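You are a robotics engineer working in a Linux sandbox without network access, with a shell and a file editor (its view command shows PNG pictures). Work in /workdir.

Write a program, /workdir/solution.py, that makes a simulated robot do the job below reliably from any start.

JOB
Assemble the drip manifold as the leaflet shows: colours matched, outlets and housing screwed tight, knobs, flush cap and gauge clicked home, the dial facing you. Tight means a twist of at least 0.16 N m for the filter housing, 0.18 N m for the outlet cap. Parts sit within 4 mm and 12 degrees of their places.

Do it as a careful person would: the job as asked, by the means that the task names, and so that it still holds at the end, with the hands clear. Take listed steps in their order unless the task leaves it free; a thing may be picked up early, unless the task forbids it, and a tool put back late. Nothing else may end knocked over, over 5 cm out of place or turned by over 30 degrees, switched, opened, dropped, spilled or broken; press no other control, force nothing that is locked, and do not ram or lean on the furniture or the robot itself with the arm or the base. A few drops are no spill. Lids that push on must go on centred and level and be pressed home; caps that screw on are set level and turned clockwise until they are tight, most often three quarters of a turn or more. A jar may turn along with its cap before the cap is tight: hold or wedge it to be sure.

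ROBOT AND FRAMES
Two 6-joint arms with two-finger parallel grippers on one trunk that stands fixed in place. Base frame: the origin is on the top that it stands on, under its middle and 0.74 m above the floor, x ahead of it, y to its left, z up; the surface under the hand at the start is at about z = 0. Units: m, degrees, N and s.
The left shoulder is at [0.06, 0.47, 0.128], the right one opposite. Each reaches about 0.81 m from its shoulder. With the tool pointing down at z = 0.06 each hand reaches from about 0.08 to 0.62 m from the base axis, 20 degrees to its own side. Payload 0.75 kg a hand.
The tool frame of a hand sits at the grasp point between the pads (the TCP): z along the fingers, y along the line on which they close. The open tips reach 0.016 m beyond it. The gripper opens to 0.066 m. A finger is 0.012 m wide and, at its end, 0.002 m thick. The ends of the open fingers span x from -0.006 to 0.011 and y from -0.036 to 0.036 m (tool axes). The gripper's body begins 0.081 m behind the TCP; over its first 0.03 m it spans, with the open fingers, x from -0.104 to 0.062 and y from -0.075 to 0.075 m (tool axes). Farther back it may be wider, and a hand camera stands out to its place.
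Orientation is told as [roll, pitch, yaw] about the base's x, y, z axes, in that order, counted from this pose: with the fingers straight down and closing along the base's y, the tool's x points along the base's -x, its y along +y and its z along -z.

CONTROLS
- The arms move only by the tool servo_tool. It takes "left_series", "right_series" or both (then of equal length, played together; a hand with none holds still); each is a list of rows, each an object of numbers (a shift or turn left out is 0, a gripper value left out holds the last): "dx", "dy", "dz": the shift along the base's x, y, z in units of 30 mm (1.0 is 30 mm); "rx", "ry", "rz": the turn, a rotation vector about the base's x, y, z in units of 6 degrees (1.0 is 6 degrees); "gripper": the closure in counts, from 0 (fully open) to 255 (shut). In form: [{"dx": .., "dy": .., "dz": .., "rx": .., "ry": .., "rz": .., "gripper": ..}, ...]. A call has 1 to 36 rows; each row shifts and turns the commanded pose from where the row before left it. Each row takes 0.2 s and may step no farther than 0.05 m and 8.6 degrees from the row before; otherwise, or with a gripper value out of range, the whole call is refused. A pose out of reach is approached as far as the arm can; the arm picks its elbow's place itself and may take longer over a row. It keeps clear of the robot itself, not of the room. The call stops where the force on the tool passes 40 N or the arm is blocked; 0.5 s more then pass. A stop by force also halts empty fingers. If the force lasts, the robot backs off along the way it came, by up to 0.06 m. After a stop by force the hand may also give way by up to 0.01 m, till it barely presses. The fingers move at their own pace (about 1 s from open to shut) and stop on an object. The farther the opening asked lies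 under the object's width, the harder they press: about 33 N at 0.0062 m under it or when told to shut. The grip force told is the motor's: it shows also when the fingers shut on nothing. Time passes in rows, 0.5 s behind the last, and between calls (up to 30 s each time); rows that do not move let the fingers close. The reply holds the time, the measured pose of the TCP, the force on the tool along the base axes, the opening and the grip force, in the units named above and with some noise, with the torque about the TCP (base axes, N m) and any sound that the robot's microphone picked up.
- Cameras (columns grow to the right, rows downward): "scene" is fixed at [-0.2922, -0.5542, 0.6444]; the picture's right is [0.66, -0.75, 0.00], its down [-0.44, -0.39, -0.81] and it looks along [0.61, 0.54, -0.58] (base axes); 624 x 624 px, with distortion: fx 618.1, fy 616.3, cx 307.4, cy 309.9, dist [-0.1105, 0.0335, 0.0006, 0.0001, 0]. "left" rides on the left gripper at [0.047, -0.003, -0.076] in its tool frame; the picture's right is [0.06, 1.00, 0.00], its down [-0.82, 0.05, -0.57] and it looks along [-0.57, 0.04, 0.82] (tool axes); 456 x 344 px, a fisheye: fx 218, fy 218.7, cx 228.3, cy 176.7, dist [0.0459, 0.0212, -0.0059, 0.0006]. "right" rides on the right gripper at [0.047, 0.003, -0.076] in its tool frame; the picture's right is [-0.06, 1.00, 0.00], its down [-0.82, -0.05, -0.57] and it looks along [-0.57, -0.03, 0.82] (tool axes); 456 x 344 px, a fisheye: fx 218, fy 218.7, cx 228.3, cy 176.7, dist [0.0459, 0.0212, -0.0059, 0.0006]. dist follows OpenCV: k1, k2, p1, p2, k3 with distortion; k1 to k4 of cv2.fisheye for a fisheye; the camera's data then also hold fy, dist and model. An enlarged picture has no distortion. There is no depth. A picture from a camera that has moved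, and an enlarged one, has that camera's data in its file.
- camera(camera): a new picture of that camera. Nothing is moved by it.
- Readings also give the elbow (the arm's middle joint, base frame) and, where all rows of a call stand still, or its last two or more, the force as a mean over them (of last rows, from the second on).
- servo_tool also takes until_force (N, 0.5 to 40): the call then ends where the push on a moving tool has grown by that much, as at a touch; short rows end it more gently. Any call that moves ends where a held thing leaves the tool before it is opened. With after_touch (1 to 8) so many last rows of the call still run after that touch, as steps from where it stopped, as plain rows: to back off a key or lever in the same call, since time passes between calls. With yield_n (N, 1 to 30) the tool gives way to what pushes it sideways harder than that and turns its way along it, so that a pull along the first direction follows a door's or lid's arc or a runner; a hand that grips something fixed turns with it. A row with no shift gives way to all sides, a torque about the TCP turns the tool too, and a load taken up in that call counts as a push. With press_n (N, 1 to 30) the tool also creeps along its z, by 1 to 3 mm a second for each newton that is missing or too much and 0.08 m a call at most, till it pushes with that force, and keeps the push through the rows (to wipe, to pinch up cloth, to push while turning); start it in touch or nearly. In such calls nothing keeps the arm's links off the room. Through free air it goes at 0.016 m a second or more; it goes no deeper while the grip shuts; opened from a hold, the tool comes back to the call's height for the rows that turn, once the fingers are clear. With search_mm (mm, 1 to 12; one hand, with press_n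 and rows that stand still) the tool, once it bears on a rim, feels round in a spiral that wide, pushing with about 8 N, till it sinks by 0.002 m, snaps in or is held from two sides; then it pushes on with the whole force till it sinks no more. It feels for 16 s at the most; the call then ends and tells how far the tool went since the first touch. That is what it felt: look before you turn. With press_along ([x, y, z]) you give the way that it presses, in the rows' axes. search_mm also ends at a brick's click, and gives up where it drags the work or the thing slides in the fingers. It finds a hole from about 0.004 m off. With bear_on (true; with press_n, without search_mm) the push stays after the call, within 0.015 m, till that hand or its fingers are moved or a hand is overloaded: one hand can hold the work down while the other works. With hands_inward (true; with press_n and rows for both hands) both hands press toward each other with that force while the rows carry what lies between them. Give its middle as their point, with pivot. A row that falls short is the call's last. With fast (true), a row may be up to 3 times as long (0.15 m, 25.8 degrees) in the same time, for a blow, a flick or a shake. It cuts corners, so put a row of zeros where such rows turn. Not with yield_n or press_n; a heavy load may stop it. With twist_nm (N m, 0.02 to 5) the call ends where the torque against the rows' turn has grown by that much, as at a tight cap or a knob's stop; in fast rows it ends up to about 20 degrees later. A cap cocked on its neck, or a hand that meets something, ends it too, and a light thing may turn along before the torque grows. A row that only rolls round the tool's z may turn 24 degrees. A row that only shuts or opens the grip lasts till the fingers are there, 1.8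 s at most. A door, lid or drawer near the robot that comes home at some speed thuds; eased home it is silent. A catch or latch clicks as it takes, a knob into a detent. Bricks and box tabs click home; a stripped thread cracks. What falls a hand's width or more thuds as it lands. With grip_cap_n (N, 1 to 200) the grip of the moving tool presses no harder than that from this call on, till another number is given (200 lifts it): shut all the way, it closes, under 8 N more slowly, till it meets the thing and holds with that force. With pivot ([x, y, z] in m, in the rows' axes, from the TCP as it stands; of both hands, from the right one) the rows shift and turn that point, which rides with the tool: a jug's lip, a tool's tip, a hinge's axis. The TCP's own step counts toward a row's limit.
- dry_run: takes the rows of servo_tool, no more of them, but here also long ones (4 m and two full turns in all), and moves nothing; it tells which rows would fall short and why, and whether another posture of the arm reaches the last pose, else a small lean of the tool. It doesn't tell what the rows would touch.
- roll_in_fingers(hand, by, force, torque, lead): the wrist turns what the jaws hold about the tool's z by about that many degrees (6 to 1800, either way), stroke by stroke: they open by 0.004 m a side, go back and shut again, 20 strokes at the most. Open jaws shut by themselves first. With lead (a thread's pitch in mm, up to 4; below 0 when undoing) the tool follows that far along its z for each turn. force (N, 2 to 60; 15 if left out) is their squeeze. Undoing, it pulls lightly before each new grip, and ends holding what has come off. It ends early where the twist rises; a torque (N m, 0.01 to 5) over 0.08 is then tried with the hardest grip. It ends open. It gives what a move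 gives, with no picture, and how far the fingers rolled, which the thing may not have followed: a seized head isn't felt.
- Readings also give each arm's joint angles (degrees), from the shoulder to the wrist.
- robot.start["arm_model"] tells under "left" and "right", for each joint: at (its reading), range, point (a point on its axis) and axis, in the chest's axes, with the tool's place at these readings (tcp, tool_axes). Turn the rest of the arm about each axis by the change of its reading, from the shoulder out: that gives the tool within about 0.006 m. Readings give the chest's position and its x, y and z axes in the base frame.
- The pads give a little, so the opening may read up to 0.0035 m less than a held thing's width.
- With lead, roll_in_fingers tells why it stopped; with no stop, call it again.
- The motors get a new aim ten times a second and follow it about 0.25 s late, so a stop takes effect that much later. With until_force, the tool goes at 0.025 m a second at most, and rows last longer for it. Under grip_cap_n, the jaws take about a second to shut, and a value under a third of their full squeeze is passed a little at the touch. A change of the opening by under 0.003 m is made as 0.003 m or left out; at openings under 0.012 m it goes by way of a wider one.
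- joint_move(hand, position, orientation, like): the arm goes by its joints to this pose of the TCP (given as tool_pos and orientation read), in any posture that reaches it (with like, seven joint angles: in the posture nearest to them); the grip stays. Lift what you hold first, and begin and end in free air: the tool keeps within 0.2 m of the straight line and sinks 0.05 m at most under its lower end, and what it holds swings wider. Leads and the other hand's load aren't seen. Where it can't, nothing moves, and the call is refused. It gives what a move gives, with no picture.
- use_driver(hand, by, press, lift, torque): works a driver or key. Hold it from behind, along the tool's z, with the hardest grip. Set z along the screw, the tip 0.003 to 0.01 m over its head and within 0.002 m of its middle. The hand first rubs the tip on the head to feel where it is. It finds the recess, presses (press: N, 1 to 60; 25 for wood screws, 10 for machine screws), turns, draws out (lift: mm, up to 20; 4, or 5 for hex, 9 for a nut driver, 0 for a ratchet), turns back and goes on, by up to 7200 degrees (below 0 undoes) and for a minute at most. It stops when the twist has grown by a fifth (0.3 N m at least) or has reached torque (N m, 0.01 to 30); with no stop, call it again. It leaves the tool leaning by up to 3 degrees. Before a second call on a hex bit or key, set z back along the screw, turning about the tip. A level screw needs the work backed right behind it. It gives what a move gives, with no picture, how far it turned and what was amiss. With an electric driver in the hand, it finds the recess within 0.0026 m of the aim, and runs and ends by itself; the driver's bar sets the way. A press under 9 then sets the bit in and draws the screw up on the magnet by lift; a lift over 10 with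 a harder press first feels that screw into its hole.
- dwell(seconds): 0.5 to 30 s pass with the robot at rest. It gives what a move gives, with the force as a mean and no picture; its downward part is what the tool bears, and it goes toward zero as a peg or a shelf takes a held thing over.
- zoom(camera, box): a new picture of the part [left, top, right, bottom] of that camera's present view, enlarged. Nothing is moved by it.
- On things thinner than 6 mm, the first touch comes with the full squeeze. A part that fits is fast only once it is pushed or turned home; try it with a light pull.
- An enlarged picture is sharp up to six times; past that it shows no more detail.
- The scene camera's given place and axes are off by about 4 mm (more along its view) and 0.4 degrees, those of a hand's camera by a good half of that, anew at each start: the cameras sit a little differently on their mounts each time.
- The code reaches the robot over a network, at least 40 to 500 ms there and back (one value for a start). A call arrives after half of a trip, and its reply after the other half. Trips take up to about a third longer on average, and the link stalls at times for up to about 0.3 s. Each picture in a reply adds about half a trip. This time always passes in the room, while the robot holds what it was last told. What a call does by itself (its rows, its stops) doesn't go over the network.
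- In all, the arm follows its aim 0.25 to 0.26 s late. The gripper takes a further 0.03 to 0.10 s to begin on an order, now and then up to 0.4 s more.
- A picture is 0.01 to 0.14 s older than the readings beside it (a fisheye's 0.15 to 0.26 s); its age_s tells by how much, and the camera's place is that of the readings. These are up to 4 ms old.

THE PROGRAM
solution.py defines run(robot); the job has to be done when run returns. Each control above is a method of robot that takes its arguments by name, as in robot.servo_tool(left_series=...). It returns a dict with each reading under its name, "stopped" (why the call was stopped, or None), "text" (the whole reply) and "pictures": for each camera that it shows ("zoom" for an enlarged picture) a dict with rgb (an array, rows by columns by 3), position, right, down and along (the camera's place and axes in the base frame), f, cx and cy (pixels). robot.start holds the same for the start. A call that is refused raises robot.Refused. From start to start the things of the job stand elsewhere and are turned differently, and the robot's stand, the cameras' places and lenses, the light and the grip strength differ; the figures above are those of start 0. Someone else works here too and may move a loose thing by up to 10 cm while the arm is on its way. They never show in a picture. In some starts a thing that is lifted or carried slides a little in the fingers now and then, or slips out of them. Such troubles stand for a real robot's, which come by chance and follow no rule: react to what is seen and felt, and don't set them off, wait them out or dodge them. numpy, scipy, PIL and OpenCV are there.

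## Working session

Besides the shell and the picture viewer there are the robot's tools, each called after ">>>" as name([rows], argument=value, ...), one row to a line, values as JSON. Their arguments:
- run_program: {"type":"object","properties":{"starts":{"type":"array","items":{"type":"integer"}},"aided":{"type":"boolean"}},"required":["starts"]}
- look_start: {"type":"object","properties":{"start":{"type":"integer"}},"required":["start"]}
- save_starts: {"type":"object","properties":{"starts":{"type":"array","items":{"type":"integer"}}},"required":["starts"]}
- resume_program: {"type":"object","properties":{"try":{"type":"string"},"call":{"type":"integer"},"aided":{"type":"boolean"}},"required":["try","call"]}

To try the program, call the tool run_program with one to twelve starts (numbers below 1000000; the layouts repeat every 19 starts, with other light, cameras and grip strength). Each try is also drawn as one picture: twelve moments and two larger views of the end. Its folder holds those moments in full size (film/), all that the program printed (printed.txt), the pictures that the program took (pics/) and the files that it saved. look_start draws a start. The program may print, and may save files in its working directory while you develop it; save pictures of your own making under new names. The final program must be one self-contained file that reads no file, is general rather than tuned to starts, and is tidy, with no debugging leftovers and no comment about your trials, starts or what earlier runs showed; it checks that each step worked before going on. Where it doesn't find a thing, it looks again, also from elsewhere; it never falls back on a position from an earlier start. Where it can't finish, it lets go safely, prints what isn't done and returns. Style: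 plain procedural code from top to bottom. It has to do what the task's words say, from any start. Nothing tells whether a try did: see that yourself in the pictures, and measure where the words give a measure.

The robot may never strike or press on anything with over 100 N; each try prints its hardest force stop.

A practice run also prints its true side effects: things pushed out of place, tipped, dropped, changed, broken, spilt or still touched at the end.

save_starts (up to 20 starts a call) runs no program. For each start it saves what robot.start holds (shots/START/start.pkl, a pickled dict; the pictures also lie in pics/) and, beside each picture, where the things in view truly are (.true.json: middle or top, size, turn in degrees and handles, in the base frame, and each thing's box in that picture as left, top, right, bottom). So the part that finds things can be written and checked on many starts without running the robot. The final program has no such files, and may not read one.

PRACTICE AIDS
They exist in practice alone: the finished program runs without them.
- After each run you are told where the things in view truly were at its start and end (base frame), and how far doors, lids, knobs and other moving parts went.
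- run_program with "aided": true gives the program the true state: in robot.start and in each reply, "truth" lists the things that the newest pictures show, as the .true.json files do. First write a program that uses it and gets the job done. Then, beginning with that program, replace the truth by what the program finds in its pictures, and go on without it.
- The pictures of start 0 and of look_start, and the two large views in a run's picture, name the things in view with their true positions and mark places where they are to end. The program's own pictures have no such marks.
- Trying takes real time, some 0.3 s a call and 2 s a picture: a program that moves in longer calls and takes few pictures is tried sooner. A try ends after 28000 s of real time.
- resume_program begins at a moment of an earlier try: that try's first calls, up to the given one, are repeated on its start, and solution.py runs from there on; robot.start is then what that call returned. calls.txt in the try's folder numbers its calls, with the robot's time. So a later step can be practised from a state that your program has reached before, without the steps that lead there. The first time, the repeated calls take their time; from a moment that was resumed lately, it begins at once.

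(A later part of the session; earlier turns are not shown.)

View /workdir/runs/048_start132/film.png

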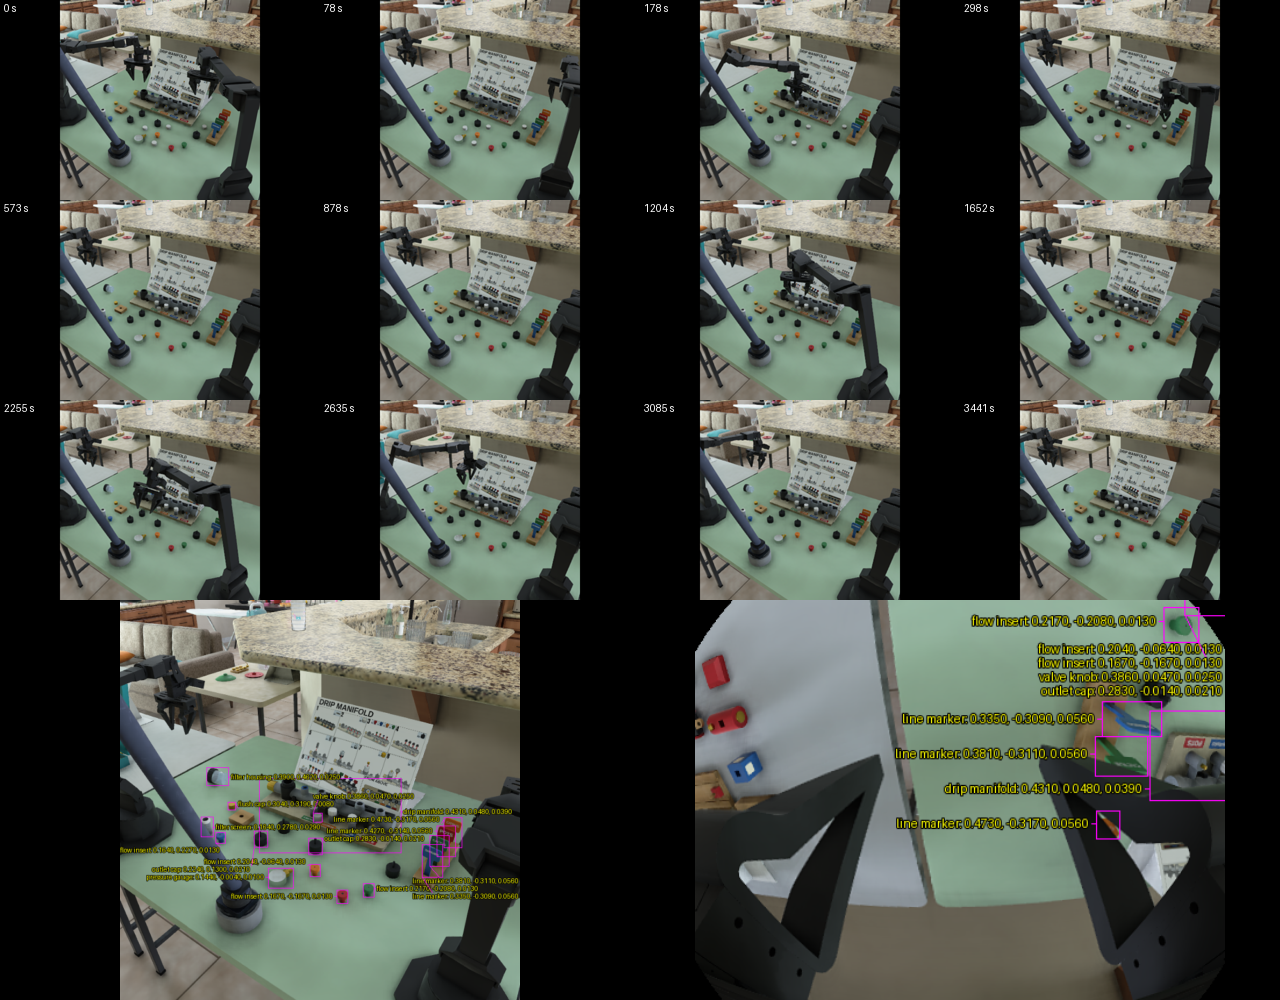

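```bash
cd /workdir && sed -n 120,220p runs/048_start132/calls.txt | tr '\n' ';' ; echo; ls runs/048_start132/pics/*.png | xargs -n1 basename | sort -n | sed -n 30,90p | tr '\n' ' '; cat src/s9_handle.py
```

```text
120 259.9 s zoom;121 263.7 s servo_tool;122 264.1 s zoom;123 266.1 s servo_tool;124 267.7 s servo_tool;125 269.6 s servo_tool;126 275.3 s servo_tool;127 275.9 s camera;128 276.6 s zoom;129 280.1 s servo_tool;130 280.6 s zoom;131 282.8 s servo_tool;132 284.3 s servo_tool;133 286.3 s servo_tool;134 292.9 s servo_tool;135 298.1 s servo_tool;136 298.5 s camera;137 299.5 s zoom;138 303.0 s servo_tool;139 303.5 s zoom;140 305.3 s servo_tool;141 307.5 s servo_tool;142 308.0 s zoom;143 313.7 s servo_tool;144 314.1 s camera;145 317.4 s servo_tool;146 317.9 s zoom;147 321.3 s servo_tool;148 322.8 s servo_tool;149 324.2 s servo_tool;150 327.6 s servo_tool;151 328.7 s servo_tool;152 329.8 s servo_tool;153 331.1 s servo_tool;154 331.6 s zoom;155 334.0 s servo_tool;156 335.5 s servo_tool;157 338.5 s servo_tool;158 341.7 s servo_tool;159 343.3 s servo_tool;160 346.6 s servo_tool;161 347.8 s servo_tool;162 349.7 s servo_tool;163 351.5 s servo_tool;164 355.9 s servo_tool;165 356.3 s camera;166 357.5 s zoom;167 361.0 s servo_tool;168 361.4 s zoom;169 363.3 s servo_tool;170 365.6 s servo_tool;171 366.1 s zoom;172 370.4 s servo_tool;173 370.9 s camera;174 374.1 s servo_tool;175 374.5 s zoom;176 377.9 s servo_tool;177 379.6 s servo_tool;178 382.9 s servo_tool;179 384.0 s servo_tool;180 385.1 s servo_tool;181 386.4 s servo_tool;182 386.8 s zoom;183 389.3 s servo_tool;184 390.9 s servo_tool;185 393.9 s servo_tool;186 397.0 s servo_tool;187 398.5 s servo_tool;188 401.9 s servo_tool;189 403.1 s servo_tool;190 405.0 s servo_tool;191 407.0 s servo_tool;192 409.4 s servo_tool;193 409.9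 s camera;194 412.7 s servo_tool;195 413.1 s camera;196 416.9 s servo_tool;197 417.4 s camera;198 423.6 s servo_tool;199 424.1 s camera;200 427.8 s servo_tool;201 428.3 s camera;202 431.9 s servo_tool;203 432.4 s camera;204 436.7 s servo_tool;205 440.7 s servo_tool;206 441.1 s camera;207 444.1 s servo_tool;208 444.6 s camera;209 449.1 s servo_tool;210 452.2 s servo_tool;211 452.6 s camera;212 456.3 s servo_tool;213 459.9 s servo_tool;214 460.3 s camera;215 464.4 s servo_tool;216 468.4 s servo_tool;217 468.9 s camera;218 473.4 s servo_tool;219 477.2 s servo_tool;220 477.6 s camera;
073_zoom.png 077_left.png 078_zoom.png 081_zoom.png 084_zoom.png 087_zoom.png 090_left.png 092_zoom.png 097_zoom.png 105_zoom.png 120_right.png 121_zoom.png 123_zoom.png 126_zoom.png 129_right.png 131_zoom.png 141_zoom.png 148_left.png 149_zoom.png 152_zoom.png 157_left.png 158_zoom.png 161_zoom.png 168_right.png 169_zoom.png 171_zoom.png 174_zoom.png 176_right.png 179_zoom.png 188_zoom.png 200_right.png 201_zoom.png 203_zoom.png 206_zoom.png 209_right.png 211_zoom.png 218_zoom.png 230_right.png 233_right.png 235_right.png 237_right.png 239_right.png 241_right.png 245_left.png 247_left.png 250_right.png 254_left.png 257_right.png 260_left.png 264_right.png 267_left.png 269_left.png 272_right.png 276_left.png 279_right.png 282_left.png 284_left.png 288_right.png 290_right.png 293_left.png 296_right.png # ---------------------------------------------------------------- taking and setting down

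HOVER = 0.06
DOUBTFUL, SURE = 0.3, 2.0      # trust in a pose that any new finding replaces, and in one that none does


def close_up(job, arm, thing, margin=0.025):
    radius = norm(np.ptp(shape_points(thing.shape), axis=0)) / 2 + margin
    return take_picture(job, arm, middle_of(job, thing), radius)


def holds(job, arm):
    return job.reply[arm.hand + '_opening'] > max(arm.width - 0.009, 0.0005)


def swing_seen(marker, pic):
    """The swing about the fingertips at which the colour of a marker's stem, seen edge-on, ends at its tip."""
    angles = np.arange(-20, 20, 0.1) * DEG
    corner = max((0, -0.007, 0), (0, 0.007, 0), key=lambda point: carry(marker.pose, point)[0])
    swings = [shifted(z=TIP) @ turned(y=angle) @ shifted(z=-TIP) for angle in angles]
    pixels = pixels_of(pic, [carry(pic['tool'] @ swing @ marker.pose, corner) for swing in swings])
    tint = np.array(COLOURS[marker.colour])
    amount = colours_at(pic, pixels[None])[0] @ unit(tint - tint.mean())
    fall = (amount[:-8] - amount[8:]) * (in_view(pic, pixels) * np.exp(-(angles / (15 * DEG)) ** 2))[4:-4]
    DEV.log('swing', angles[fall.argmax() + 4] / DEG, fall.max())  #D
    return swings[fall.argmax() + 4] if fall.max() > 15 else np.eye(4)


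def check_in_hand(job, arm, pic):
    """Makes sure that the held thing is still in the fingers, and measures how it sits there."""
    def fitted(shifts, turns, drop=0.0):
        pose = shifted(z=-drop) @ pic['tool'] @ thing.pose
        doubt = spread(shifts, turns, inv(pose) @ pic['tool'] @ shifted(z=TIP))
        return find_shape(pic, thing.shape, pose, backdrop_for(job, thing), doubt)

    thing, edge_on = arm.held, arm.width < THIN
    if not holds(job, arm):
        raise Trouble('the %s has left the fingers' % thing.kind)
    usual = (2, 0.7, 2), (0.3, 0.3 if thing.kind in ROUND else 2, 0.3)
    fit = fitted((0.02, 0.7, 0.02), (0.3, 0.01, 0.3)) if edge_on else fitted(*usual)
    if fit.match < 0.4 and not edge_on:      # it may have slid or swung
        others = [fitted(*usual, drop * MM) for drop in (5, 10, 15, 20)]
        if thing.kind != 'knob':      # its ribs would pass for a swing
            others.append(fitted((6, 1, 6), (1, 8, 1)))
        DEV.log('slid?', fit.match, [other.match for other in others], [other.count for other in others])  #D
        better = [other for other in others if other.match > max(0.5, fit.match + 0.2) and other.count > 25]
        fit = max(better + [fit], key=lambda other: other.match)
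    DEV.case(job, arm, pic, 'hand ' + thing.kind); DEV.keep(pic); DEV.show(pic, 'hand ' + thing.kind)  #D
    if fit.match > 0.3:
        thing.pose = inv(pic['tool']) @ fit.pose
    if edge_on:
        thing.pose = swing_seen(thing, pic) @ thing.pose
    DEV.log('in hand', to_twist(thing.pose @ arm.grasp) / np.r_[[MM] * 3, [DEG] * 3], 'match', fit.match, fit.count)  #D


def shut_on(job, arm, thing, frame):
    """Shuts the fingers on a thing that stands at this pose."""
    width = set_grip(job, arm, 0)
    DEV.state(job, arm, 'shut')  #D
    if not max(arm.width - 0.005, 0.0005) < width < arm.width + 0.003:
        raise Trouble('the fingers did not get hold of the %s' % thing.kind)
    pose = inv(tool_pose(job, arm)) @ frame
    thing.pose = shifted(y=-carry(pose, arm.grasp[:3, 3])[1]) @ pose
    thing.arm, thing.base, arm.held = arm, None, thing


def seen_on_rim(job, pic, gauge):
    """A gauge that has fallen may stand on its rim. If so, tells the pose of its case, with x along the axis."""
    shape = gauge.shape[:2] + placed([rod(STEEL, 22, -10, 10, 'tbs')], CASE)
    case = shifted(*at_height(pic, pixels_of(pic, (gauge.pose @ CASE)[:3, 3]), 0.022))
    poses = [moved_to(spin @ turned(x=68.4 * DEG) @ CASE, case[:3, 3]) @ inv(CASE) for spin in SPINS]
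    fit = max((find_shape(pic, shape, pose, backdrop_for(job, gauge), spread((6, 6, 1), (1, 1, 6), inv(pose) @ case))
               for pose in poses), key=lambda fit: fit.count * fit.match)
    DEV.log('on rim?', fit.match, fit.count)  #D
    return moved_to(turned(z=heading(fit.pose[:, 0])), (fit.pose @ CASE)[:3, 3]) if fit.match > 0.45 else None


def tip_over(job, arm, gauge, case):
    """Pushes against the top of a gauge's case with one open finger, towards the side that has more room."""
    def merit(push):
        room = min(room_for(arm, obstacles(job, gauge), tool, hand_points(0.066)) for tool in push)
        return min(leeway(arm, tool) for tool in push) > 0, room - abs(joints_for(arm, push[0])[5]) / 1000

    start, end = max(([case @ turned(z=side * DEG) @ pointing((x, 0, 0.026), yaw * DEG) for x in (0.016, 0.05)]
                      for side, yaw in product((0, 180), (90, -90))), key=merit)
    travel(job, arm, raised(arm, start, 0.03), 0.066)
    approach(job, arm, within_reach(arm, start))
    follow(job, arm, [within_reach(arm, end)], 0.005)


def read_gauge(job, pic, gauge):
    """A lying gauge's round case matches at any yaw and on either face. So this seeks its stem and the dial's print."""
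    case = shifted(*(gauge.pose @ CASE)[:3, 3])
    doubt, backdrop = spread(1, (0.7, 0.7, 6), inv(gauge.pose) @ case), backdrop_for(job, gauge)
    fits = {yaw: fit_shape(pic, gauge.shape, turned_about(case, yaw) @ gauge.pose, backdrop, doubt, (12, 8, 5, 3))
            for yaw in np.arange(-40, 41, 10) * DEG}
    gauge.pose = fits[max(fits, key=lambda yaw: fits[yaw].count * fits[yaw].match * (1 - abs(yaw) / 20))].pose
    grid = np.moveaxis(np.mgrid[10:11, -13:13:0.5, 32:58:0.5], 0, -1)[0] * MM
    face = colours_at(pic, pixels_of(pic, carry(gauge.pose, grid)))[..., 1]
    gauge.flipped = (face < 0.6 * cv2.morphologyEx(face, cv2.MORPH_CLOSE, np.ones((13, 13)))).mean() > 0.025
    DEV.log('gauge flipped', gauge.flipped)  #D


def rests_otherwise(job, pic, thing):
    """From afar, a round part looks alike however it rests. Corrects its pose if another way fits clearly better."""
    def fitted(pose):
        thing.pose = pose
        climb(job, [pic], thing)
        return refine(job, pic, thing) + likeness(pic, thing.shape, thing.pose)[0], thing.pose

    known, middle = thing.pose, carry(inv(thing.pose), middle_of(job, thing))
    pixel, options = pixels_of(pic, carry(known, middle)), []
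    for tilt in KINDS[thing.kind][1]:
        poses = [resting(thing.shape, spin @ turned(y=tilt * DEG)) for spin in SPINS[::2 if tilt % 180 else 24]]
        spot = at_height(pic, pixel, carry(poses[0], middle)[2])
        options += [fitted(shifted(*spot - carry(pose, middle)) @ pose) for pose in poses]
    (best, pose), so_far = max(options, key=lambda option: option[0]), fitted(known)[0]
    other = best > max(so_far + 0.15, 1.3) and abs(pose[2, 2] - known[2, 2]) > 0.5
    DEV.log('rest', so_far, [option[0] for option in options], pose[2, 2], other)  #D
    thing.pose = pose if other else known
    return other


def lean_seen(job, pic, marker):
    """The pose in which a marker leans in its slot of the rack."""
    slot = min(RACK_SLOTS, key=lambda slot: abs(slot[0, 3] - marker.pose[0, 3]))
    return max([marker.pose] + [slot @ lean for lean in LEANS],
               key=lambda pose: likeness(pic, marker.shape, pose_of(job, marker.base) @ pose)[0])


def look_closely(job, arm, thing, first):
    """Measures where a thing is, and makes sure that it is what it was taken for: less strictly after failures."""
    pic = close_up(job, arm, thing, 0.05 if thing.base else 0.025)
    DEV.case(job, arm, pic, 'look ' + thing.kind, i=job.things.index(thing))  #D
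    if thing.base is job.board:
        return sight_board(job, arm, pic) or sight_board_again(job, arm, take_picture(job, arm))
    match, lenience = refine(job, pic, thing.base or thing, 3 if first else 2), 0.93 ** job.failures
    if first and thing.kind == 'gauge':
        case = seen_on_rim(job, pic, thing) if match < 0.4 else None
        if case is not None:
            tip_over(job, arm, thing, case)
            raise Trouble('the gauge stood on its rim')
        read_gauge(job, pic, thing)
    sort_pixels(arm, pic)
    if first and thing.kind in ROUND and match < 0.45 and rests_otherwise(job, pic, thing):
        thing.trust = SURE
        raise Trouble('the %s does not rest as it seemed to' % thing.kind)
    if thing.base:
        thing.pose = lean_seen(job, pic, thing)
    value, seen = likeness(pic, thing.shape, pose_of(job, thing))
    DEV.show(pic, 'look ' + thing.kind); DEV.log('look', match, 'likeness', value, seen)  #D
    wanted = 0.4 if thing.base else 0.72 if first else 0.58
    if first and match < 0.25 * lenience or seen > 0.3 and value < wanted * lenience:
        raise Trouble('what was taken for the %s does not look like it' % thing.kind)


def grip(job, plan):
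    """Grips a thing as planned. Should that fail, the thing is left in doubt, to be looked for again."""
    arm, thing, seated = plan.arm, plan.thing, plan.thing.base is job.board
    thing.pose = thing.pose @ inv(pose_of(job, thing)) @ plan.start
    arm.grasp, arm.width = plan.grasp, plan.width
    DEV.log('TAKE', thing.colour, thing.kind, arm.hand, plan.start[:3, 3], 'cost', plan.cost, 'tilts', tilt_of(plan.start @ plan.grasp) / DEG, plan.tilt / DEG, 'room', plan.room / MM, 't', job.reply['clock'])  #D

    def grasp():
        return above_table(pose_of(job, thing) @ plan.grasp)

    make_way(job, arm)
    travel(job, arm, raised(arm, grasp(), HOVER), plan.opening)
    pic = take_picture(job, arm)
    if seated:
        sight_board_again(job, arm, pic)
    elif thing.base:
        refine(job, pic, thing.base, 8)
    else:
        thing.trust = SURE if thing.trust == SURE else DOUBTFUL
        scan(job, arm, pic)
    DEV.case(job, arm, pic, 'hover ' + thing.kind); DEV.show(pic, 'hover ' + thing.kind)  #D
    if thing not in job.things or not is_near(pose_of(job, thing), plan.start, 0.025, 25 * DEG):
        raise Trouble('the %s is not where it was' % thing.kind)
    thing.trust = thing.trust if seated else DOUBTFUL
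    for attempt in range(5):
        look_closely(job, arm, thing, attempt == 0)
        miss = difference(grasp(), tool_pose(job, arm))
        DEV.log('miss', miss[:3] / MM, miss[3:] / DEG)  #D
        if norm(miss[:2]) < 0.002 + 0.0005 * attempt and abs(miss[2]) < 0.0025 + 0.0002 * attempt:
            break
        blocked = attempt == 0 and room_for(arm, obstacles(job, thing), grasp(), hand_points(plan.opening)) < 0
        if blocked or attempt == 4:
            raise Trouble('the hand cannot get at the %s' % thing.kind)
        above = 0 if attempt else 0.0035 if joints_for(arm, grasp())[2] > FOLDED else 0.001
        approach(job, arm, shifted(z=above) @ grasp(), 0.02 if attempt else 0.03, attempt > 0)
    if job.reply[arm.hand + '_ft_force'][2] > 13:      # the fingertips lean on the table
        relax(job, arm)
    thing.trust -= 0.3
    shut_on(job, arm, thing, pose_of(job, thing))
    thing.trust = 1.0


def lift(job, arm):
    follow(job, arm, [raised(arm, tool_pose(job, arm), height) for height in (0.015, 0.03, 0.05)], 0.02)
    check_in_hand(job, arm, close_up(job, arm, arm.held))


def loosen(job, arm, base, pose):
    """Opens the fingers round the held thing, which then rests in a base, or on the table, at this pose."""
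    thing = arm.held
    relax(job, arm)
    thing.arm, thing.base, thing.pose, arm.held = None, base, pose, None
    set_grip(job, arm, arm.width + 0.011)


def withdraw(job, arm):
    follow(job, arm, [raised(arm, tool_pose(job, arm), height) for height in (0.015, 0.035, HOVER)], 0.025)


def set_down(job, arm, frame):
    """Lowers the held thing on to the table and lets go of it there."""
    thing = arm.held
    travel(job, arm, raised(arm, frame @ inv(thing.pose), 0.04))
    check_in_hand(job, arm, close_up(job, arm, thing))
    approach(job, arm, shifted(z=0.004) @ within_reach(arm, frame @ inv(thing.pose)), 0.025)
    dip(job, arm, pose_of(job, thing)[2, 3] - frame[2, 3] + 0.004)
    DEV.state(job, arm, 'down', (pose_of(job, thing)[:3, 3] - frame[:3, 3]) / MM)  #D
    loosen(job, arm, None, moved_to(frame, np.r_[pose_of(job, thing)[:2, 3], frame[2, 3]]))
    thing.trust = 0.8
    withdraw(job, arm)


# ---------------------------------------------------------------- putting a part in

def seat_of(job, place):
    return true_board(job.errors) @ place.frame


def offset_from(job, place):
    """Where the part's lower end is, told from where it belongs."""
    return pose_of(job, place.thing)[:3, 3] - seat_of(job, place)[:3, 3]


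def over_seat(job, arm, place, height):
    """The tool's pose that holds its load so high over the seat."""
    return within_reach(arm, shifted(z=height) @ seat_of(job, place) @ inv(arm.held.pose))


def line_up(job, arm, place, height, tolerance):
    """Brings the held thing closely over its place, by what one picture shows of both."""
    for attempt in range(6):
        approach(job, arm, over_seat(job, arm, place, height + (0.0045 if attempt else 0.007)), again=attempt > 0)
        if attempt in (0, 3):
            pic = take_picture(job, arm, carry(seat_of(job, place), (0, 0, height + 0.01)), 0.06)
            sight_board(job, arm, pic)
            DEV.keep(pic)  #D
            check_in_hand(job, arm, pic)
        DEV.log('line up', offset_from(job, place) / MM - (0, 0, height / MM))  #D
        if norm(offset_from(job, place)[:2]) < tolerance * (1 + attempt / 6):
            return
    if norm(offset_from(job, place)[:2]) > 0.004:
        raise Trouble('the %s cannot be brought over its place' % place.kind)


def scribble(job, arm, size):
    """Rubs the held thing quickly to and fro with the wrist, and sweeps it slowly across that."""
    joints, lead = joint_state(job, arm)
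    tool = tool_pose(job, arm)
    ends = np.array([(pose_for(arm, joints + step) @ arm.held.pose)[:3, 3] for step in np.eye(7, 6, -1) * 1e-6])
    slopes = (ends[1:] - ends[0]).T / 1e-6 * (1, 1, 0, 1, 1, 0)
    along = unit(np.cross(tool[:3, 2], UP) if tilt_of(tool) > 20 * DEG else (ends[0] - arm.shoulder) * (1, 1, 0))
    slack = 0.0013 + 1.2 * GIVE @ (along @ slopes) ** 2
    rub = np.r_[0, 0, 0, np.linalg.pinv(slopes[:2, 3:5]) @ along[:2], 0] * (size + slack)
    sweep = np.linalg.pinv(slopes) @ np.cross(along, UP) * (size + 0.0013)
    shares = np.interp(range(33), (0, 8, 24, 32), (0, 1, -1, 0))
    commands, drag = [], 0
    for row, (share, step) in enumerate(zip(shares, np.diff(shares, prepend=0))):
        drag = np.clip(drag + 6 * step * sweep[1], PLAY[0, 1] - PLAY[1, 1], 0) * (row < 32)
        commands.append(joints + lead + rub * np.sin(row * np.pi / 2) + sweep * share + SHOULDER * drag)
    servo(job, arm, rows_through(arm, commands) + STILL)


def sink(job, arm, place, firmly=False):
    """Lowers the held thing till it is in. If it catches on a rim, feels for the way, lightly at first."""
    height = aim = offset_from(job, place)[2]
    sizes = [0.001, 0.002, 0.0035]
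    while height > place.inside and not has_clicked(job):
        if height - aim < 0.003:
            step = min(max(height - place.mouth + 0.003, 0.004), 0.008) if height > place.mouth - 0.007 else 0.006
            dip(job, arm, step)
            aim = min(aim, height + 0.003) - step
            DEV.state(job, arm, 'dip', offset_from(job, place) / MM, 'aim', aim / MM)  #D
        elif sizes:
            scribble(job, arm, sizes.pop(0))
            DEV.state(job, arm, 'scribbled', offset_from(job, place) / MM)  #D
        elif firmly:
            servo(job, arm, STILL * 3, press_n=8, press_along=DOWN, search_mm=4)
            DEV.state(job, arm, 'searched', offset_from(job, place) / MM)  #D
            aim, firmly = offset_from(job, place)[2], False
        else:
            return False
        height = offset_from(job, place)[2]
    if height - aim < 0.003 and not place.click:
        dip(job, arm, 0.005)
    DEV.state(job, arm, 'sunk', offset_from(job, place) / MM)  #D
    return True


def put_in(job, arm, place):
    """Carries the held thing to its place and lowers it in."""
    travel(job, arm, raised(arm, over_seat(job, arm, place, place.entry), 0.03))
    job.heard, place.turned = '', 0.0
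    DEV.checkpoint(job, 'over ' + place.kind)  #D
    for attempt in range(3):
        sight_board_again(job, arm, take_picture(job, arm))
        if place.entry > place.mouth:
            line_up(job, arm, place, place.entry, 0.0025)
        line_up(job, arm, place, place.mouth, 0.001)
        sunk = sink(job, arm, place, attempt > 0)
        allow_for_sliding(job)
        if sunk:
            return
        relax(job, arm)
        follow(job, arm, [raised(arm, tool_pose(job, arm), 0.02)], 0.02)
        DEV.state(job, arm, 'risen')  #D
        if place.twist and job.reply[arm.hand + '_ft_force'][2] < -14:      # its thread holds it, so it is in after all
            return dip(job, arm, 0.02)
        follow(job, arm, [over_seat(job, arm, place, place.entry + 0.015)], 0.02)
    raise Trouble('the %s would not go in' % place.kind)


# ---------------------------------------------------------------- making it fast

PITCH, THREAD = 0.002, 0.0062
TIGHT = 0.3           # N m, which leaves room for the error of the reading


def has_clicked(job):
    return 'snap' in job.heard or 'click' in job.heard


def press(job, arm, forces):
    """Presses straight down, ever harder, till something clicks. Tells whether it did."""
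    for force in forces:
        if not has_clicked(job):
            servo(job, arm, STILL * 12, press_n=force, press_along=DOWN)
            DEV.state(job, arm, 'pressed', force, job.heard)  #D
    relax(job, arm)
    return has_clicked(job)


def press_on_top(job, arm, place):
    """Presses a part home with the shut fingertips. Tells whether it clicked."""
    top = shape_points(place.thing.shape)[:, 2].max()
    over = moved_to(tool_pose(job, arm), carry(pose_of(job, place.thing), (0, 0, top + 0.006))) @ shifted(z=-TIP)
    set_grip(job, arm, 0.004)
    for attempt in range(2):
        approach(job, arm, over, again=attempt > 0)
    dip(job, arm, 0.008)
    clicked = press(job, arm, (20, 26, 30))
    withdraw(job, arm)
    set_grip(job, arm, 0.066)
    return clicked


def go_round(job, arm, place, angle, pitch=0.0, push=0.0, pace=8.3, **options):
    """Turns the hand clockwise about the seat's axis, following a thread. Tells how far it got."""
    tool, seat = tool_pose(job, arm), seat_of(job, place)
    path = [shifted(z=-pitch * by / (2 * np.pi)) @ turned_about(seat, by) @ tool
            for by in np.linspace(0, angle, 2 + int(abs(angle) / (pace * DEG)))[1:]]
    commands = commands_for(job, arm, [joints_at(job, arm, pose) for pose in path])
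    commands[1:] = [command + SHOULDER * push for command in commands[1:]]
    servo(job, arm, rows_through(arm, commands, turn=8.55) + STILL * 2, **options)
    short = -difference(path[-1], tool_pose(job, arm))[5] * np.sign(angle)
    return angle - np.sign(angle) * ((short + 20 * DEG) % (2 * np.pi) - 20 * DEG)


def regrip(job, arm, place, by, height):
    """Lets go of a part in its place, goes round it and grips it again."""
    thing = arm.held
    loosen(job, arm, job.board, place.frame @ shifted(z=height))
    go_round(job, arm, place, by)
    sight_board_again(job, arm, take_picture(job, arm))
    spin = heading((inv(seat_of(job, place)) @ tool_pose(job, arm) @ inv(arm.grasp))[:, 0])
    frame = seat_of(job, place) @ shifted(z=height) @ turned(z=spin)
    for attempt in range(3):
        miss = difference(frame @ arm.grasp, tool_pose(job, arm))
        DEV.log('regrip', miss[:3] / MM, miss[3:] / DEG)  #D
        if norm(miss[:2]) < 0.0025 and abs(miss[2]) < 0.004 and norm(miss[3:]) < 2.5 * DEG:
            break
        approach(job, arm, frame @ arm.grasp, 0.012, attempt > 0)
    shut_on(job, arm, thing, frame)


def turn_in_place(job, arm, place):
    """Turns a part that sits loosely in its place till it faces the right way, and grips it afresh."""
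    for _ in range(3):
        angle = difference(pose_of(job, place.thing), seat_of(job, place))[5]
        DEV.state(job, arm, 'to turn', angle / DEG)  #D
        if abs(angle) < 4 * DEG:
            return
        go_round(job, arm, place, angle, pace=4)
        allow_for_sliding(job)
        regrip(job, arm, place, 0, offset_from(job, place)[2])
    raise Trouble('the %s would not turn' % place.kind)


def screw(job, arm, place):
    """Turns the held part clockwise, stroke by stroke, till it is tight. Tells whether it got tight."""
    hand = hand_points(min(arm.width + 0.011, 0.066))
    back, forth = free_turn(arm, obstacles(job, place.thing), seat_of(job, place), arm.grasp, hand)
    at, extra = 0, 12 * DEG
    DEV.log('strokes', back / DEG, forth / DEG)  #D
    for _ in range(int(2200 * DEG / max(forth - back, 45 * DEG)) + 3):
        by = go_round(job, arm, place, forth - at, PITCH, 0.3 * DEG, twist_nm=0.25)
        at, place.turned = at + by, place.turned + by
        DEV.state(job, arm, 'stroke', by / DEG, 'total', place.turned / DEG, offset_from(job, place) / MM, (job.reply['stopped'] or '')[:60])  #D
        if job.reply['stopped'] and place.turned < 1.5 * 360 * DEG:      # too early to be tight, so it is cocked
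            by = go_round(job, arm, place, back - at, PITCH)
            at, place.turned = at + by, place.turned + by
            continue
        if job.reply['stopped']:
            at += go_round(job, arm, place, extra, pace=2)
            DEV.state(job, arm, 'tightened')  #D
            if job.reply[arm.hand + '_wrist_torque'][2] > TIGHT:
                return True
            extra = min(extra + 4 * DEG, 20 * DEG)      # the arm gives more in some postures
        regrip(job, arm, place, back - at, max(THREAD - place.turned * PITCH / (2 * np.pi), 0))
        at = back
    return False


def height_seen(job, arm, place):
    """Looks at a part that was put in its place. Tells how high over its seat it is, if it is there at all."""
    thing, pic = place.thing, close_up(job, arm, place.thing, 0.035)
    sight_board(job, arm, pic)
    DEV.case(job, arm, pic, 'check ' + thing.kind, i=job.things.index(thing)); DEV.keep(pic)  #D
    doubt = spread((0.4, 0.4, 3), (0.7, 0.7, 0.01) if thing.kind in ROUND else (0.7, 3, 4))
    fit = max((fit_shape(pic, thing.shape, shifted(z=height) @ seat_of(job, place), backdrop_for(job, thing), doubt,
                         (16, 12, 8, 6, 4, 3)) for height in (0, 0.005, 0.01)), key=lambda fit: fit.match)
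    DEV.keep(pic); DEV.show(pic, 'check ' + thing.kind); DEV.log('check', fit.match, fit.count, to_twist(inv(seat_of(job, place)) @ fit.pose) / np.r_[[MM] * 3, [DEG] * 3])  #D
    return fit.pose[2, 3] - seat_of(job, place)[2, 3] if fit.match > 0.25 else np.inf


def finish(job, arm, place):
    """Clicks or screws home the part that the hand holds in its place, lets go of it and checks it."""
    rests = not (place.twist or place.click)
    forces = (12,) if place.kind == 'knob' else (20, 26, 30)      # a knob slides through the fingers before it clicks
    fast = rests or (screw(job, arm, place) if place.twist else press(job, arm, forces))
    allow_for_sliding(job)
    loosen(job, arm, job.board, place.frame)
    height = height_seen(job, arm, place)
    if rests and place.kind in ROUND and height > 0.002:      # a light part may cling to a finger
        dip(job, arm, 0.003)
        set_grip(job, arm, arm.width + 0.03)
        height = height_seen(job, arm, place)
    withdraw(job, arm)
    if rests:
        fast = height < (0.004 if place.kind in ROUND else 0.009) and height_seen(job, arm, place) < 0.012
    elif place.click and not fast and place.kind in ROUND and height < np.inf:
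        fast = press_on_top(job, arm, place)
    place.done = fast
    if not fast:
        place.thing.pose = place.frame @ shifted(z=np.clip(height, 0, place.mouth) if height < np.inf else 0)
        raise Trouble('the %s is not home' % place.kind)
```

```bash
cd /workdir && cat src/sa_survey.py src/sb_run.py
```

```text
# ---------------------------------------------------------------- getting to know the table

# Views for the left hand, mirrored for the right: x, y, z (m), yaw and lean (degrees).
BOARD_VIEWS = [(0.33, 0.03, 0.22, 0, 0), (0.38, 0.12, 0.19, -90, 0), (0.32, 0.1, 0.18, -45, 25),
               (0.36, 0.1, 0.19, 50, 0)]
SPARE_VIEWS = [(0.38, 0.08, 0.2, 0, 0), (0.28, 0.05, 0.22, -20, 10), (0.36, 0.2, 0.22, -30, 0)]
TABLE_VIEWS = [(0.44, 0.38, 0.2, 0, -10), (0.38, 0.5, 0.2, -30, -25), (0.32, 0.5, 0.2, -30, -15),
               (0.32, 0.44, 0.2, 0, -25), (0.26, 0.36, 0.2, -30, -25), (0.2, 0.28, 0.2, 30, -25),
               (0.15, 0.28, 0.2, 0, -15), (0.2, 0.2, 0.2, 30, -25), (0.15, 0.06, 0.2, 0, -25)]


def view_pose(arm, x, y, z, yaw, lean):
    return within_reach(arm, pointing((x, y * arm.side, z), yaw * arm.side * DEG, lean * DEG))


def view_from(job, arm, *view):
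    make_way(job, arm)
    travel(job, arm, view_pose(arm, *view), 0.066)
    return take_picture(job, arm)


def find_labels(job, arm, pic):
    """Finds the manifold roughly, by its row of four coloured labels, and reads their colours."""
    masks = np.dstack([vivid(arm, pic), sort_pixels(arm, pic) == SORTS.index('board')]).astype(np.float32)
    cell, best = 0.004, (0, None, None)
    grid = np.moveaxis(np.mgrid[0.15:0.6:cell, -0.5:0.45:cell, BOARD_TOP * MM:1:1], 0, -1)[:, :, 0]
    for yaw in np.arange(-24, 25, 2) * DEG:
        u, v = np.moveaxis(pixels_of(pic, carry(turned(z=yaw), grid)).astype(np.float32), -1, 0)
        shares = np.array([cv2.blur(cv2.remap(mask, u, v, cv2.INTER_NEAREST), (13, 5))
                           for mask in masks.transpose(2, 0, 1)])
        labels = np.array([np.roll(shares[:-1], round(-y * MM / cell), 2) for y in LINES])
        beside = sum(np.roll(shares[-1], round(-y * MM / cell), 1) for y in (PORT_Y, FILTER_Y))
        score = np.sqrt(labels.max(0).clip(0)).sum(0) + np.sqrt(labels.max(1).clip(0)).sum(0) + beside
        row, column = np.unravel_index(score.argmax(), score.shape)
        if score[row, column] > best[0]:
            origin = carry(turned(z=yaw), grid[row, column] - (LABEL_X * MM, 0, 0))
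            best = score[row, column], np.r_[origin[:2], yaw], labels[:, :, row, column]
    _, pose, shares = best
    DEV.log('labels', pose, shares.max(1), shares.argmax(1))  #D
    if pose is None or shares.max(1).min() < 0.15 or len(set(shares.argmax(1))) < len(LINES):
        return False
    job.labels = [list(COLOURS)[number] for number in shares.argmax(1)]
    job.board.shape = manifold_shape(job.labels)
    job.errors[:3] = pose
    job.doubt[:3], job.doubt[:, :3] = 0, 0
    job.doubt[:3, :3] = np.diag([0.02, 0.02, 4 * DEG]) ** 2
    return True


def find_leaflet(job, views):
    """The leaflet behind the manifold: the leaning sheet that best covers the white pixels and none of the table's."""
    eyes, along, white = [], [], []
    for arm, pic in views:
        pixels = np.indices(pic['hidden'].shape)[::-1, ::5, ::5].reshape(2, -1).T
        sorts, spots = sort_pixels(arm, pic)[pixels[:, 1], pixels[:, 0]], at_height(pic, pixels, 0)
        telling = (sorts == SORTS.index('white')) & (abs(spots[:, 1]) < 0.5) & (spots[:, 0] < 0.8)
        telling = (telling | (sorts == SORTS.index('table'))) & (spots[:, 0] > job.errors[0] + 0.075)
        along.append(spots[telling] - pic['pose'][:3, 3])
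        eyes.append(np.tile(pic['pose'][:3, 3], (telling.sum(), 1)))
        white.append(sorts[telling] == SORTS.index('white'))
    eyes, along, white = np.vstack(eyes), np.vstack(along), np.concatenate(white)

    def sheet(values):
        x, y, yaw, tilt = values * (0.01, 0.01, DEG, 3 * DEG)
        return true_board(job.errors) @ shifted(0.12 + x, y - 0.05) @ turned(z=yaw) @ turned(y=30 * DEG + tilt)

    def misfit(values):
        back = inv(sheet(values))
        eye, ray = carry(back, eyes), along @ back[:3, :3].T
        hit = eye - ray * (eye[:, :1] / np.maximum(ray[:, :1], 1e-6))
        inside = np.minimum(0.213 - abs(hit[:, 1]), 0.15 - abs(hit[:, 2] - 0.15))
        return np.tanh(inside / 0.003) @ np.where(white, -1, 1) + values @ values

    pose = sheet(minimize(misfit, np.zeros(4), method='Powell', options={'xtol': 0.02}).x)
    DEV.log('leaflet', pose[:3, 3], np.arccos(pose[2, 2]) / DEG)  #D
    prop = placed([box(WHITE, 50, 250, -220, 220, 0, 60)], shifted(*pose[:3, 3]) @ turned(z=heading(pose[:, 0])))
    return placed([box(WHITE, -3, 5, -220, 220, 0, 300)], pose) + prop


def find_rack(job, views):
    """The markers' rack: the long wooden block that best agrees with all pictures. Its x points away from the robot."""
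    pics = [bare_table(job, arm, pic) for arm, pic in views]
    racks = [guess for pic in pics for guess in candidates_in(job, pic, ['wood']) if guess.kind == 'rack']
    if not racks:
        return None
    rack = max(racks, key=lambda guess: sum(np.prod(likeness(pic, guess.shape, guess.pose)) for pic in pics))
    pics = [pic for pic in pics if likeness(pic, rack.shape, rack.pose)[1] > 0.3]
    rack.trust = 1 + climb(job, pics, rack, (3, 2, 1, 0.5, 0.25)) / max(len(pics), 1)
    rack.pose = rack.pose @ turned(z=np.pi * (rack.pose[0, 0] < 0))
    return rack


def markers_in(arm, pic, rack):
    """The markers that a picture shows in the rack's slots."""
    pixels = np.argwhere(~pic['hidden'][::2, ::2])[:, ::-1] * 2
    poses = [slot @ LEANS[0] for slot in RACK_SLOTS]
    flags = [placed(part_shape('marker', 'red'), inv(pic['pose']) @ rack.pose @ pose)[1] for pose in poses]
    which, hues = cast(flags, rays(pic, pixels), np.zeros(3))[2], vivid(arm, pic)[pixels[:, 1], pixels[:, 0]]
    hues &= (sort_pixels(arm, pic)[pixels[:, 1], pixels[:, 0]] != SORTS.index('wood'))[:, None]
    shares = np.array([hues[which == slot].sum(0) / max((which == slot).sum(), 100) for slot in range(len(flags))])
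    DEV.log('markers', shares.max(0), shares.argmax(0))  #D
    return [new_thing('marker', colour, poses[share.argmax()], rack)
            for colour, share in zip(COLOURS, shares.T) if share.max() > 0.3]


def find_markers(job, views):
    """Finds the rack, then looks at the markers' faces for their colours and exact places. Tells if all are there."""
    job.things = [thing for thing in job.things if thing.kind != 'rack' and thing.base in (None, job.board)]
    others, rack = list(job.things), find_rack(job, views)
    if not rack:
        return False
    job.rack_spot, arm = rack.pose[:3, 3], min(job.arms, key=lambda arm: norm(arm.shoulder - rack.pose[:3, 3]))
    for back, height in ((0.06, 0.2), (0.1, 0.19), (0.02, 0.22)):
        make_way(job, arm)
        travel(job, arm, within_reach(arm, rack.pose @ pointing((-back, 0, height), 0, 10 * DEG)), 0.066)
        pic = take_picture(job, arm, carry(rack.pose, (0, 0, 0.06)), 0.11)
        job.things = others + [rack] + markers_in(arm, pic, rack)
        match = refine(job, pic, rack, 5)
        DEV.log('rack', rack.pose[:3, 3] / MM, heading(rack.pose[:, 0]) / DEG, 'match', match)  #D
        DEV.show(pic, 'markers'); DEV.case(job, arm, pic, 'markers')  #D
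        if match > 0.3 and {thing.colour for thing in job.things if thing.kind == 'marker'} == set(COLOURS):
            return True
    return False


def survey(job, aside):
    """Calibrates both arms on the manifold and finds everything that is on the table."""
    views, job.things = [], []
    for arm in job.arms:
        sightings = 0
        for view in np.add(BOARD_VIEWS + SPARE_VIEWS, (aside, aside, 0, 0, 0)):
            views.append((arm, view_from(job, arm, *view)))
            if job.labels or find_labels(job, *views[-1]):
                sightings += sight_board(job, *views[-1], 45)
            if sightings == len(BOARD_VIEWS):
                break
        if sightings < 2:
            job.labels = None
            raise Trouble('the manifold was not found')
        views += [(arm, view_from(job, arm, *view)) for view in np.add(TABLE_VIEWS, (0, aside, 0, 0, 0))]
        sight_fingers(job, arm, [pic for seer, pic in views if seer is arm])
    for arm, pic in views:
        place_picture(job, arm, pic)
    job.fixtures = own_parts(job) + find_leaflet(job, views)
    if not find_markers(job, views):
        raise Trouble('the rack with the markers was not found')
    for arm, pic in views:
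        scan(job, arm, pic)
    DEV.things(job)  #D


def get_to_know(job):
    """Surveys the table, from other viewpoints if need be."""
    for aside in (0, 0.03, -0.03):
        try:
            return survey(job, aside)
        except Trouble as trouble:
            print('%s; looking again' % trouble)
            DEV.log('TROUBLE', trouble)  #D
    raise Trouble('the things of the job were not found')


def own_parts(job):
    """The robot's post and the feet of its arms. An arm keeps clear of its foot by its own, wrong, readings."""
    solids = [rod(GREY, 54, 0, 50), rod(BLACK, 44, 50, 125)]
    solids += placed([rod(BLACK, 26, 0, 400)], shifted(z=0.1) @ turned(y=-20 * DEG))
    for arm in job.arms:
        foot = shifted(*arm.shoulder[:2])
        beside = foot @ pointing((0.15, 0, 0.04), 0)
        error = max(beside[0, 3] - reading_for(job, arm, beside)[0, 3], 0) / MM
        solids += placed([rod(BLACK, 114 + error, 0, 78), rod(BLACK, 49, 78, 135)], foot)
    return solids


def new_job(robot):
    robot = Rec(robot)  #D
    return Record(robot=robot, reply=robot.start, heard='', arms=[new_arm(robot.start, hand) for hand in HANDS],
                  errors=np.zeros(45), doubt=np.diag(np.r_[1, 1, 1, ARM_DOUBT, ARM_DOUBT] ** 2), labels=None,
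                  board=Record(shape=[], base=None), lost=False, things=[], fixtures=[], places=[], aim=None,
                  failures=0, last_seen=np.zeros(3), rack_spot=np.zeros(3))


# ---------------------------------------------------------------- the job

# Heights (mm) of each part's lower end: at home, surely inside, at the rim, and clear of everything.
HEIGHTS = {'knob': (47, 52, 56, 56), 'insert': (62.5, 68, 78, 78), 'cap': (68, 76, 86.7, 86.7),
           'screen': (58, 65, 74.2, 74.2), 'housing': (62.4, 71.5, 74.2, 116), 'flush cap': (121.5, 126, 131.4, 131.4),
           'gauge': (58.5, 65, 72.2, 72.2), 'marker': (17.5, 28, 42.3, 42.3)}


def new_place(kind, colour, x, y):
    """A place, with the side on which the hand's camera sees most of the manifold and how much that counts."""
    seat, inside, mouth, entry = np.array(HEIGHTS[kind]) * MM
    frame = shifted(x * MM, y * MM, seat)
    frames = [frame @ spin for spin in SPINS] if kind in ROUND else [frame]
    camera, view = ((-1, 0, 0), 0.6) if kind in ROUND else ((0, -1, 0), 2)
    return Record(kind=kind, colour=colour, frame=frame, frames=frames, camera=camera, view=view,
                  inside=inside - seat, mouth=mouth - seat, entry=entry - seat,
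                  click=kind in ('knob', 'flush cap', 'gauge'), twist=kind in ('cap', 'housing'),
                  thing=None, turned=0.0, done=False)


def leaflet_steps(job):
    """The places on the manifold, in the leaflet's order."""
    lines = list(zip(job.labels, LINES))
    return ([new_place('knob', None, VALVE_X, y) for _, y in lines]
            + [new_place('insert', colour, 0, y) for colour, y in lines]
            + [new_place('cap', None, 0, y) for _, y in lines]
            + [new_place(kind, None, 0, FILTER_Y) for kind in ('screen', 'housing', 'flush cap')]
            + [new_place('gauge', None, 0, PORT_Y)]
            + [new_place('marker', colour, RAIL_X, y) for colour, y in lines])


def serving_arms(job, place):
    """The arms that reach a place well, the nearer one first."""
    def distance(arm):
        return norm((seat_of(job, place)[:3, 3] - arm.shoulder)[:2])

    near, far = sorted(job.arms, key=distance)
    limit = 0.56 if place.twist else 0.61 if place.kind in ROUND else 0.8
    return [near, far] if distance(far) < limit else [near]


def bringing_arms(job, place):
    """The gauge lies on its dial, so it goes in sideways, with its back to the arm. It must then be free to turn."""
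    def able(arm):
        gauge = new_thing('gauge', None, place.frames[0] @ turned(z=arm.side * 90 * DEG), job.board)
        frames = [pose_of(job, gauge) @ turned(z=-arm.side * less * DEG) for less in (0, 10)]
        if any(best_frame(arm, obstacles(job), frames, grasp, hand_points(width + 0.011), place)[0] < 25
               for width, grasp in mounting_grasps(gauge, -90)):
            plan = plan_move(job, arms, gauge, [true_board(job.errors) @ place.frames[0]], place)
            return plan and plan.cost < 28
        return False

    arms = serving_arms(job, place)
    return place.kind == 'gauge' and list(filter(able, arms)) or arms


def plan_mounting(job, thing, place):
    """A move to the place. A gauge that stands in it sideways may have to be turned in steps."""
    frames = [true_board(job.errors) @ frame for frame in place.frames]
    if thing.kind == 'gauge' and not is_upright(thing.pose):
        frames = [frames[0] @ turned(z=yaw * DEG) for yaw in (90, 80, -90, -80)]
        return plan_move(job, bringing_arms(job, place), thing, frames, place)
    for rest in (0, 0.3, 0.6) if thing.kind == 'gauge' else (0,):
        ends = [frame @ turned(z=rest * heading(thing.pose[:, 0])) for frame in frames]
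        plan = plan_move(job, serving_arms(job, place), thing, ends, place)
        if plan:
            return plan
    return None


def mount(job, plan, place):
    """Takes a part to its place, or takes hold of it there, and makes it fast unless it has yet to be turned."""
    arm, thing, seated = plan.arm, plan.thing, plan.thing.base is job.board
    grip(job, plan)
    place.frame, place.thing = inv(true_board(job.errors)) @ plan.end, thing
    if not seated:
        lift(job, arm)
        put_in(job, arm, place)
    elif thing.kind not in ROUND:
        turn_in_place(job, arm, place)
        sink(job, arm, place)
    if thing.kind in ROUND or abs(heading(place.frame[:, 0])) < 4 * DEG:
        return finish(job, arm, place)
    rest = shifted(z=offset_from(job, place)[2]) @ turned(z=np.pi * thing.flipped)
    loosen(job, arm, job.board, place.frame @ rest)
    thing.flipped = False
    height_seen(job, arm, place)  #D
    withdraw(job, arm)


def prepare(job, thing, place):
    """Sets a thing down anew: upright if it can be, and where the arm that mounts it can take it."""
    pose, arms, plan = pose_of(job, thing), bringing_arms(job, place), None
    arm = arms[thing.moves // 2 % len(arms)]
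    if thing.kind not in ROUND and not thing.moves:
        arm = min(arms, key=lambda arm: norm(arm.shoulder - pose[:3, 3]))
    if thing.kind in ROUND and pose[2, 2] > -0.7:
        plan = plan_setting_down(job, thing, arm, 0)
    if not plan and not is_upright(pose):
        plan = plan_setting_down(job, thing, arm, 90 if is_on_end(thing) else max(KINDS[thing.kind][1][:2], key=abs))
    if not plan:
        thing.trust = min(thing.trust, 1) - 0.3
        raise Trouble('there is no way to take the %s' % thing.kind)
    grip(job, plan)
    lift(job, plan.arm)
    set_down(job, plan.arm, plan.end)
    thing.moves += 1


def suitable(job, place):
    return [thing for thing in job.things if (thing.kind, thing.colour) == (place.kind, place.colour)
            and thing.base is not job.board and thing.trust > 0.45]


def views_near(job, spot):
    """All viewpoints, a little aside after each failure, in the order of how well they show a spot."""
    def distance(option):
        arm, view = option
        return norm(spot - at_height(dict(arm.lens, pose=view_pose(arm, *view) @ arm.mount), (arm.lens['cx'], 90), 0))

    aside = np.r_[np.sin(2.4 * job.failures), np.cos(2.4 * job.failures), 0, 0, 0] * 0.025
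    return sorted(product(job.arms, np.add(TABLE_VIEWS + BOARD_VIEWS + SPARE_VIEWS, aside)), key=distance)


def look_for(job, place):
    """Looks the table over, first near where the last thing went missing, till a part for the place turns up."""
    if place.kind == 'marker':
        find_markers(job, [(arm, view_from(job, arm, *view)) for arm, view in views_near(job, job.rack_spot)[:6]])
    for arm, view in views_near(job, job.last_seen):
        if any(thing.trust > 0.7 for thing in suitable(job, place)):
            return
        pic = view_from(job, arm, *view)
        sight_board(job, arm, pic)
        scan(job, arm, pic)
        DEV.things(job)  #D
    for thing in job.things:      # it may have been mistaken for another thing, so the next look judges all anew
        if is_loose(thing) and thing.kind != 'rack':
            thing.trust = min(thing.trust, 0.69)


def advance(job, place):
    """Makes the next move towards having the right part home in a place."""
    thing, arm = place.thing, serving_arms(job, place)[0]
    if thing in job.things and thing.base is job.board and thing.trust < 0.45:
        job.things.remove(thing)
    if thing not in job.things or thing.base is not job.board:
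        if not any(thing.trust > 0.65 for thing in suitable(job, place)):
            look_for(job, place)
        if not suitable(job, place):
            raise Trouble('no %s is to be seen' % place.kind)
        thing = min(suitable(job, place),
                    key=lambda thing: norm(middle_of(job, thing) - arm.shoulder) + 3 * max(0.8 - thing.trust, 0))
    job.last_seen = middle_of(job, thing)
    plan = plan_mounting(job, thing, place) if is_upright(thing.pose) or thing.kind not in ROUND else None
    if plan and (thing.base or thing.moves > 1 or (plan.tilt < 32 * DEG if thing.kind in ROUND else plan.cost < 30)):
        mount(job, plan, place)
    else:
        prepare(job, thing, place)


def put_aside(job, arm):
    """Sets the held thing down on a free spot, in the first way of resting that its grasp allows."""
    thing, hand = arm.held, hand_points(min(arm.width + 0.011, 0.066))
    tilts = sorted(KINDS[thing.kind][1], key=lambda tilt: abs(np.cos(tilt * DEG) - pose_of(job, thing)[2, 2]))
    for tilt, spot in product(tilts + [0], free_spots(job, thing, arm)[:60:5]):
        rest = resting(thing.shape, turned(y=tilt * DEG))
        frame = best_frame(arm, obstacles(job), [spot @ spin @ rest for spin in SPINS], arm.grasp, hand)[1]
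        if frame is not None:
            return set_down(job, arm, frame)
    raise Trouble('there is no room for the %s' % thing.kind)


def recover(job):
    """Empties the hands and takes them up. What has left the fingers away from its place is forgotten."""
    for arm in job.arms:
        thing = arm.held
        place = next((place for place in job.places if place.thing is thing and not place.done), None)
        if thing and place and norm(offset_from(job, place)) < (place.inside if holds(job, arm) else 0.02):
            loosen(job, arm, job.board, place.frame @ shifted(z=np.clip(offset_from(job, place)[2], 0, place.inside)))
        elif thing and not holds(job, arm):
            job.things.remove(thing)
            job.last_seen, thing.arm, arm.held = tool_pose(job, arm)[:3, 3], None, None
        elif thing:
            relax(job, arm)
            withdraw(job, arm)
            put_aside(job, arm)
        if tool_pose(job, arm)[2, 3] < OVERHEAD + 0.02:
            set_grip(job, arm, max(job.reply[arm.hand + '_opening'], arm.width + 0.011))
            withdraw(job, arm)
    for view in BOARD_VIEWS + SPARE_VIEWS:
        if job.lost:
            pic = view_from(job, job.arms[0], *view)
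            job.lost = not (sight_board(job, job.arms[0], pic, 45)
                            or find_labels(job, job.arms[0], pic) and sight_board(job, job.arms[0], pic, 45))


def fill(job, place):
    """Gets the right part home in a place. A pose at which a step has failed is avoided from then on."""
    troubled, job.failures = False, 0
    for _ in range(16):
        try:
            if troubled:
                recover(job)
            troubled, job.aim = False, None
            advance(job, place)
        except Trouble as trouble:
            print('%s; trying again' % trouble)
            troubled, job.failures = True, job.failures + 1
            if job.aim:
                job.aim[0].failed.append(job.aim[1])
            DEV.log('TROUBLE', trouble); DEV.checkpoint(job, 'trouble')  #D
        if place.done:
            return
    raise Trouble('the %s could not be fitted' % place.kind)


def stand_back(job):
    """Lets go of whatever is held and takes both hands clear."""
    for _ in range(3):
        try:
            recover(job)
            for arm in job.arms:
                travel(job, arm, rest_pose(arm), 0.066)
            return
        except Trouble as trouble:
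            print(trouble)


def run(robot):
    job = new_job(robot)
    try:
        get_to_know(job)
        job.places = leaflet_steps(job)
        for place in job.places:
            DEV.checkpoint(job, 'STEP %d %s' % ([other is place for other in job.places].index(True), place.kind))  #D
            fill(job, place)
    except Trouble as trouble:
        print('Giving up: %s.' % trouble)
    stand_back(job)
    undone = [' '.join(filter(None, (place.colour, place.kind))) for place in job.places if not place.done]
    if undone or not job.places:
        print('Not done: %s.' % (', '.join(undone) or 'the whole assembly'))
    else:
        print('The manifold is assembled.')
```

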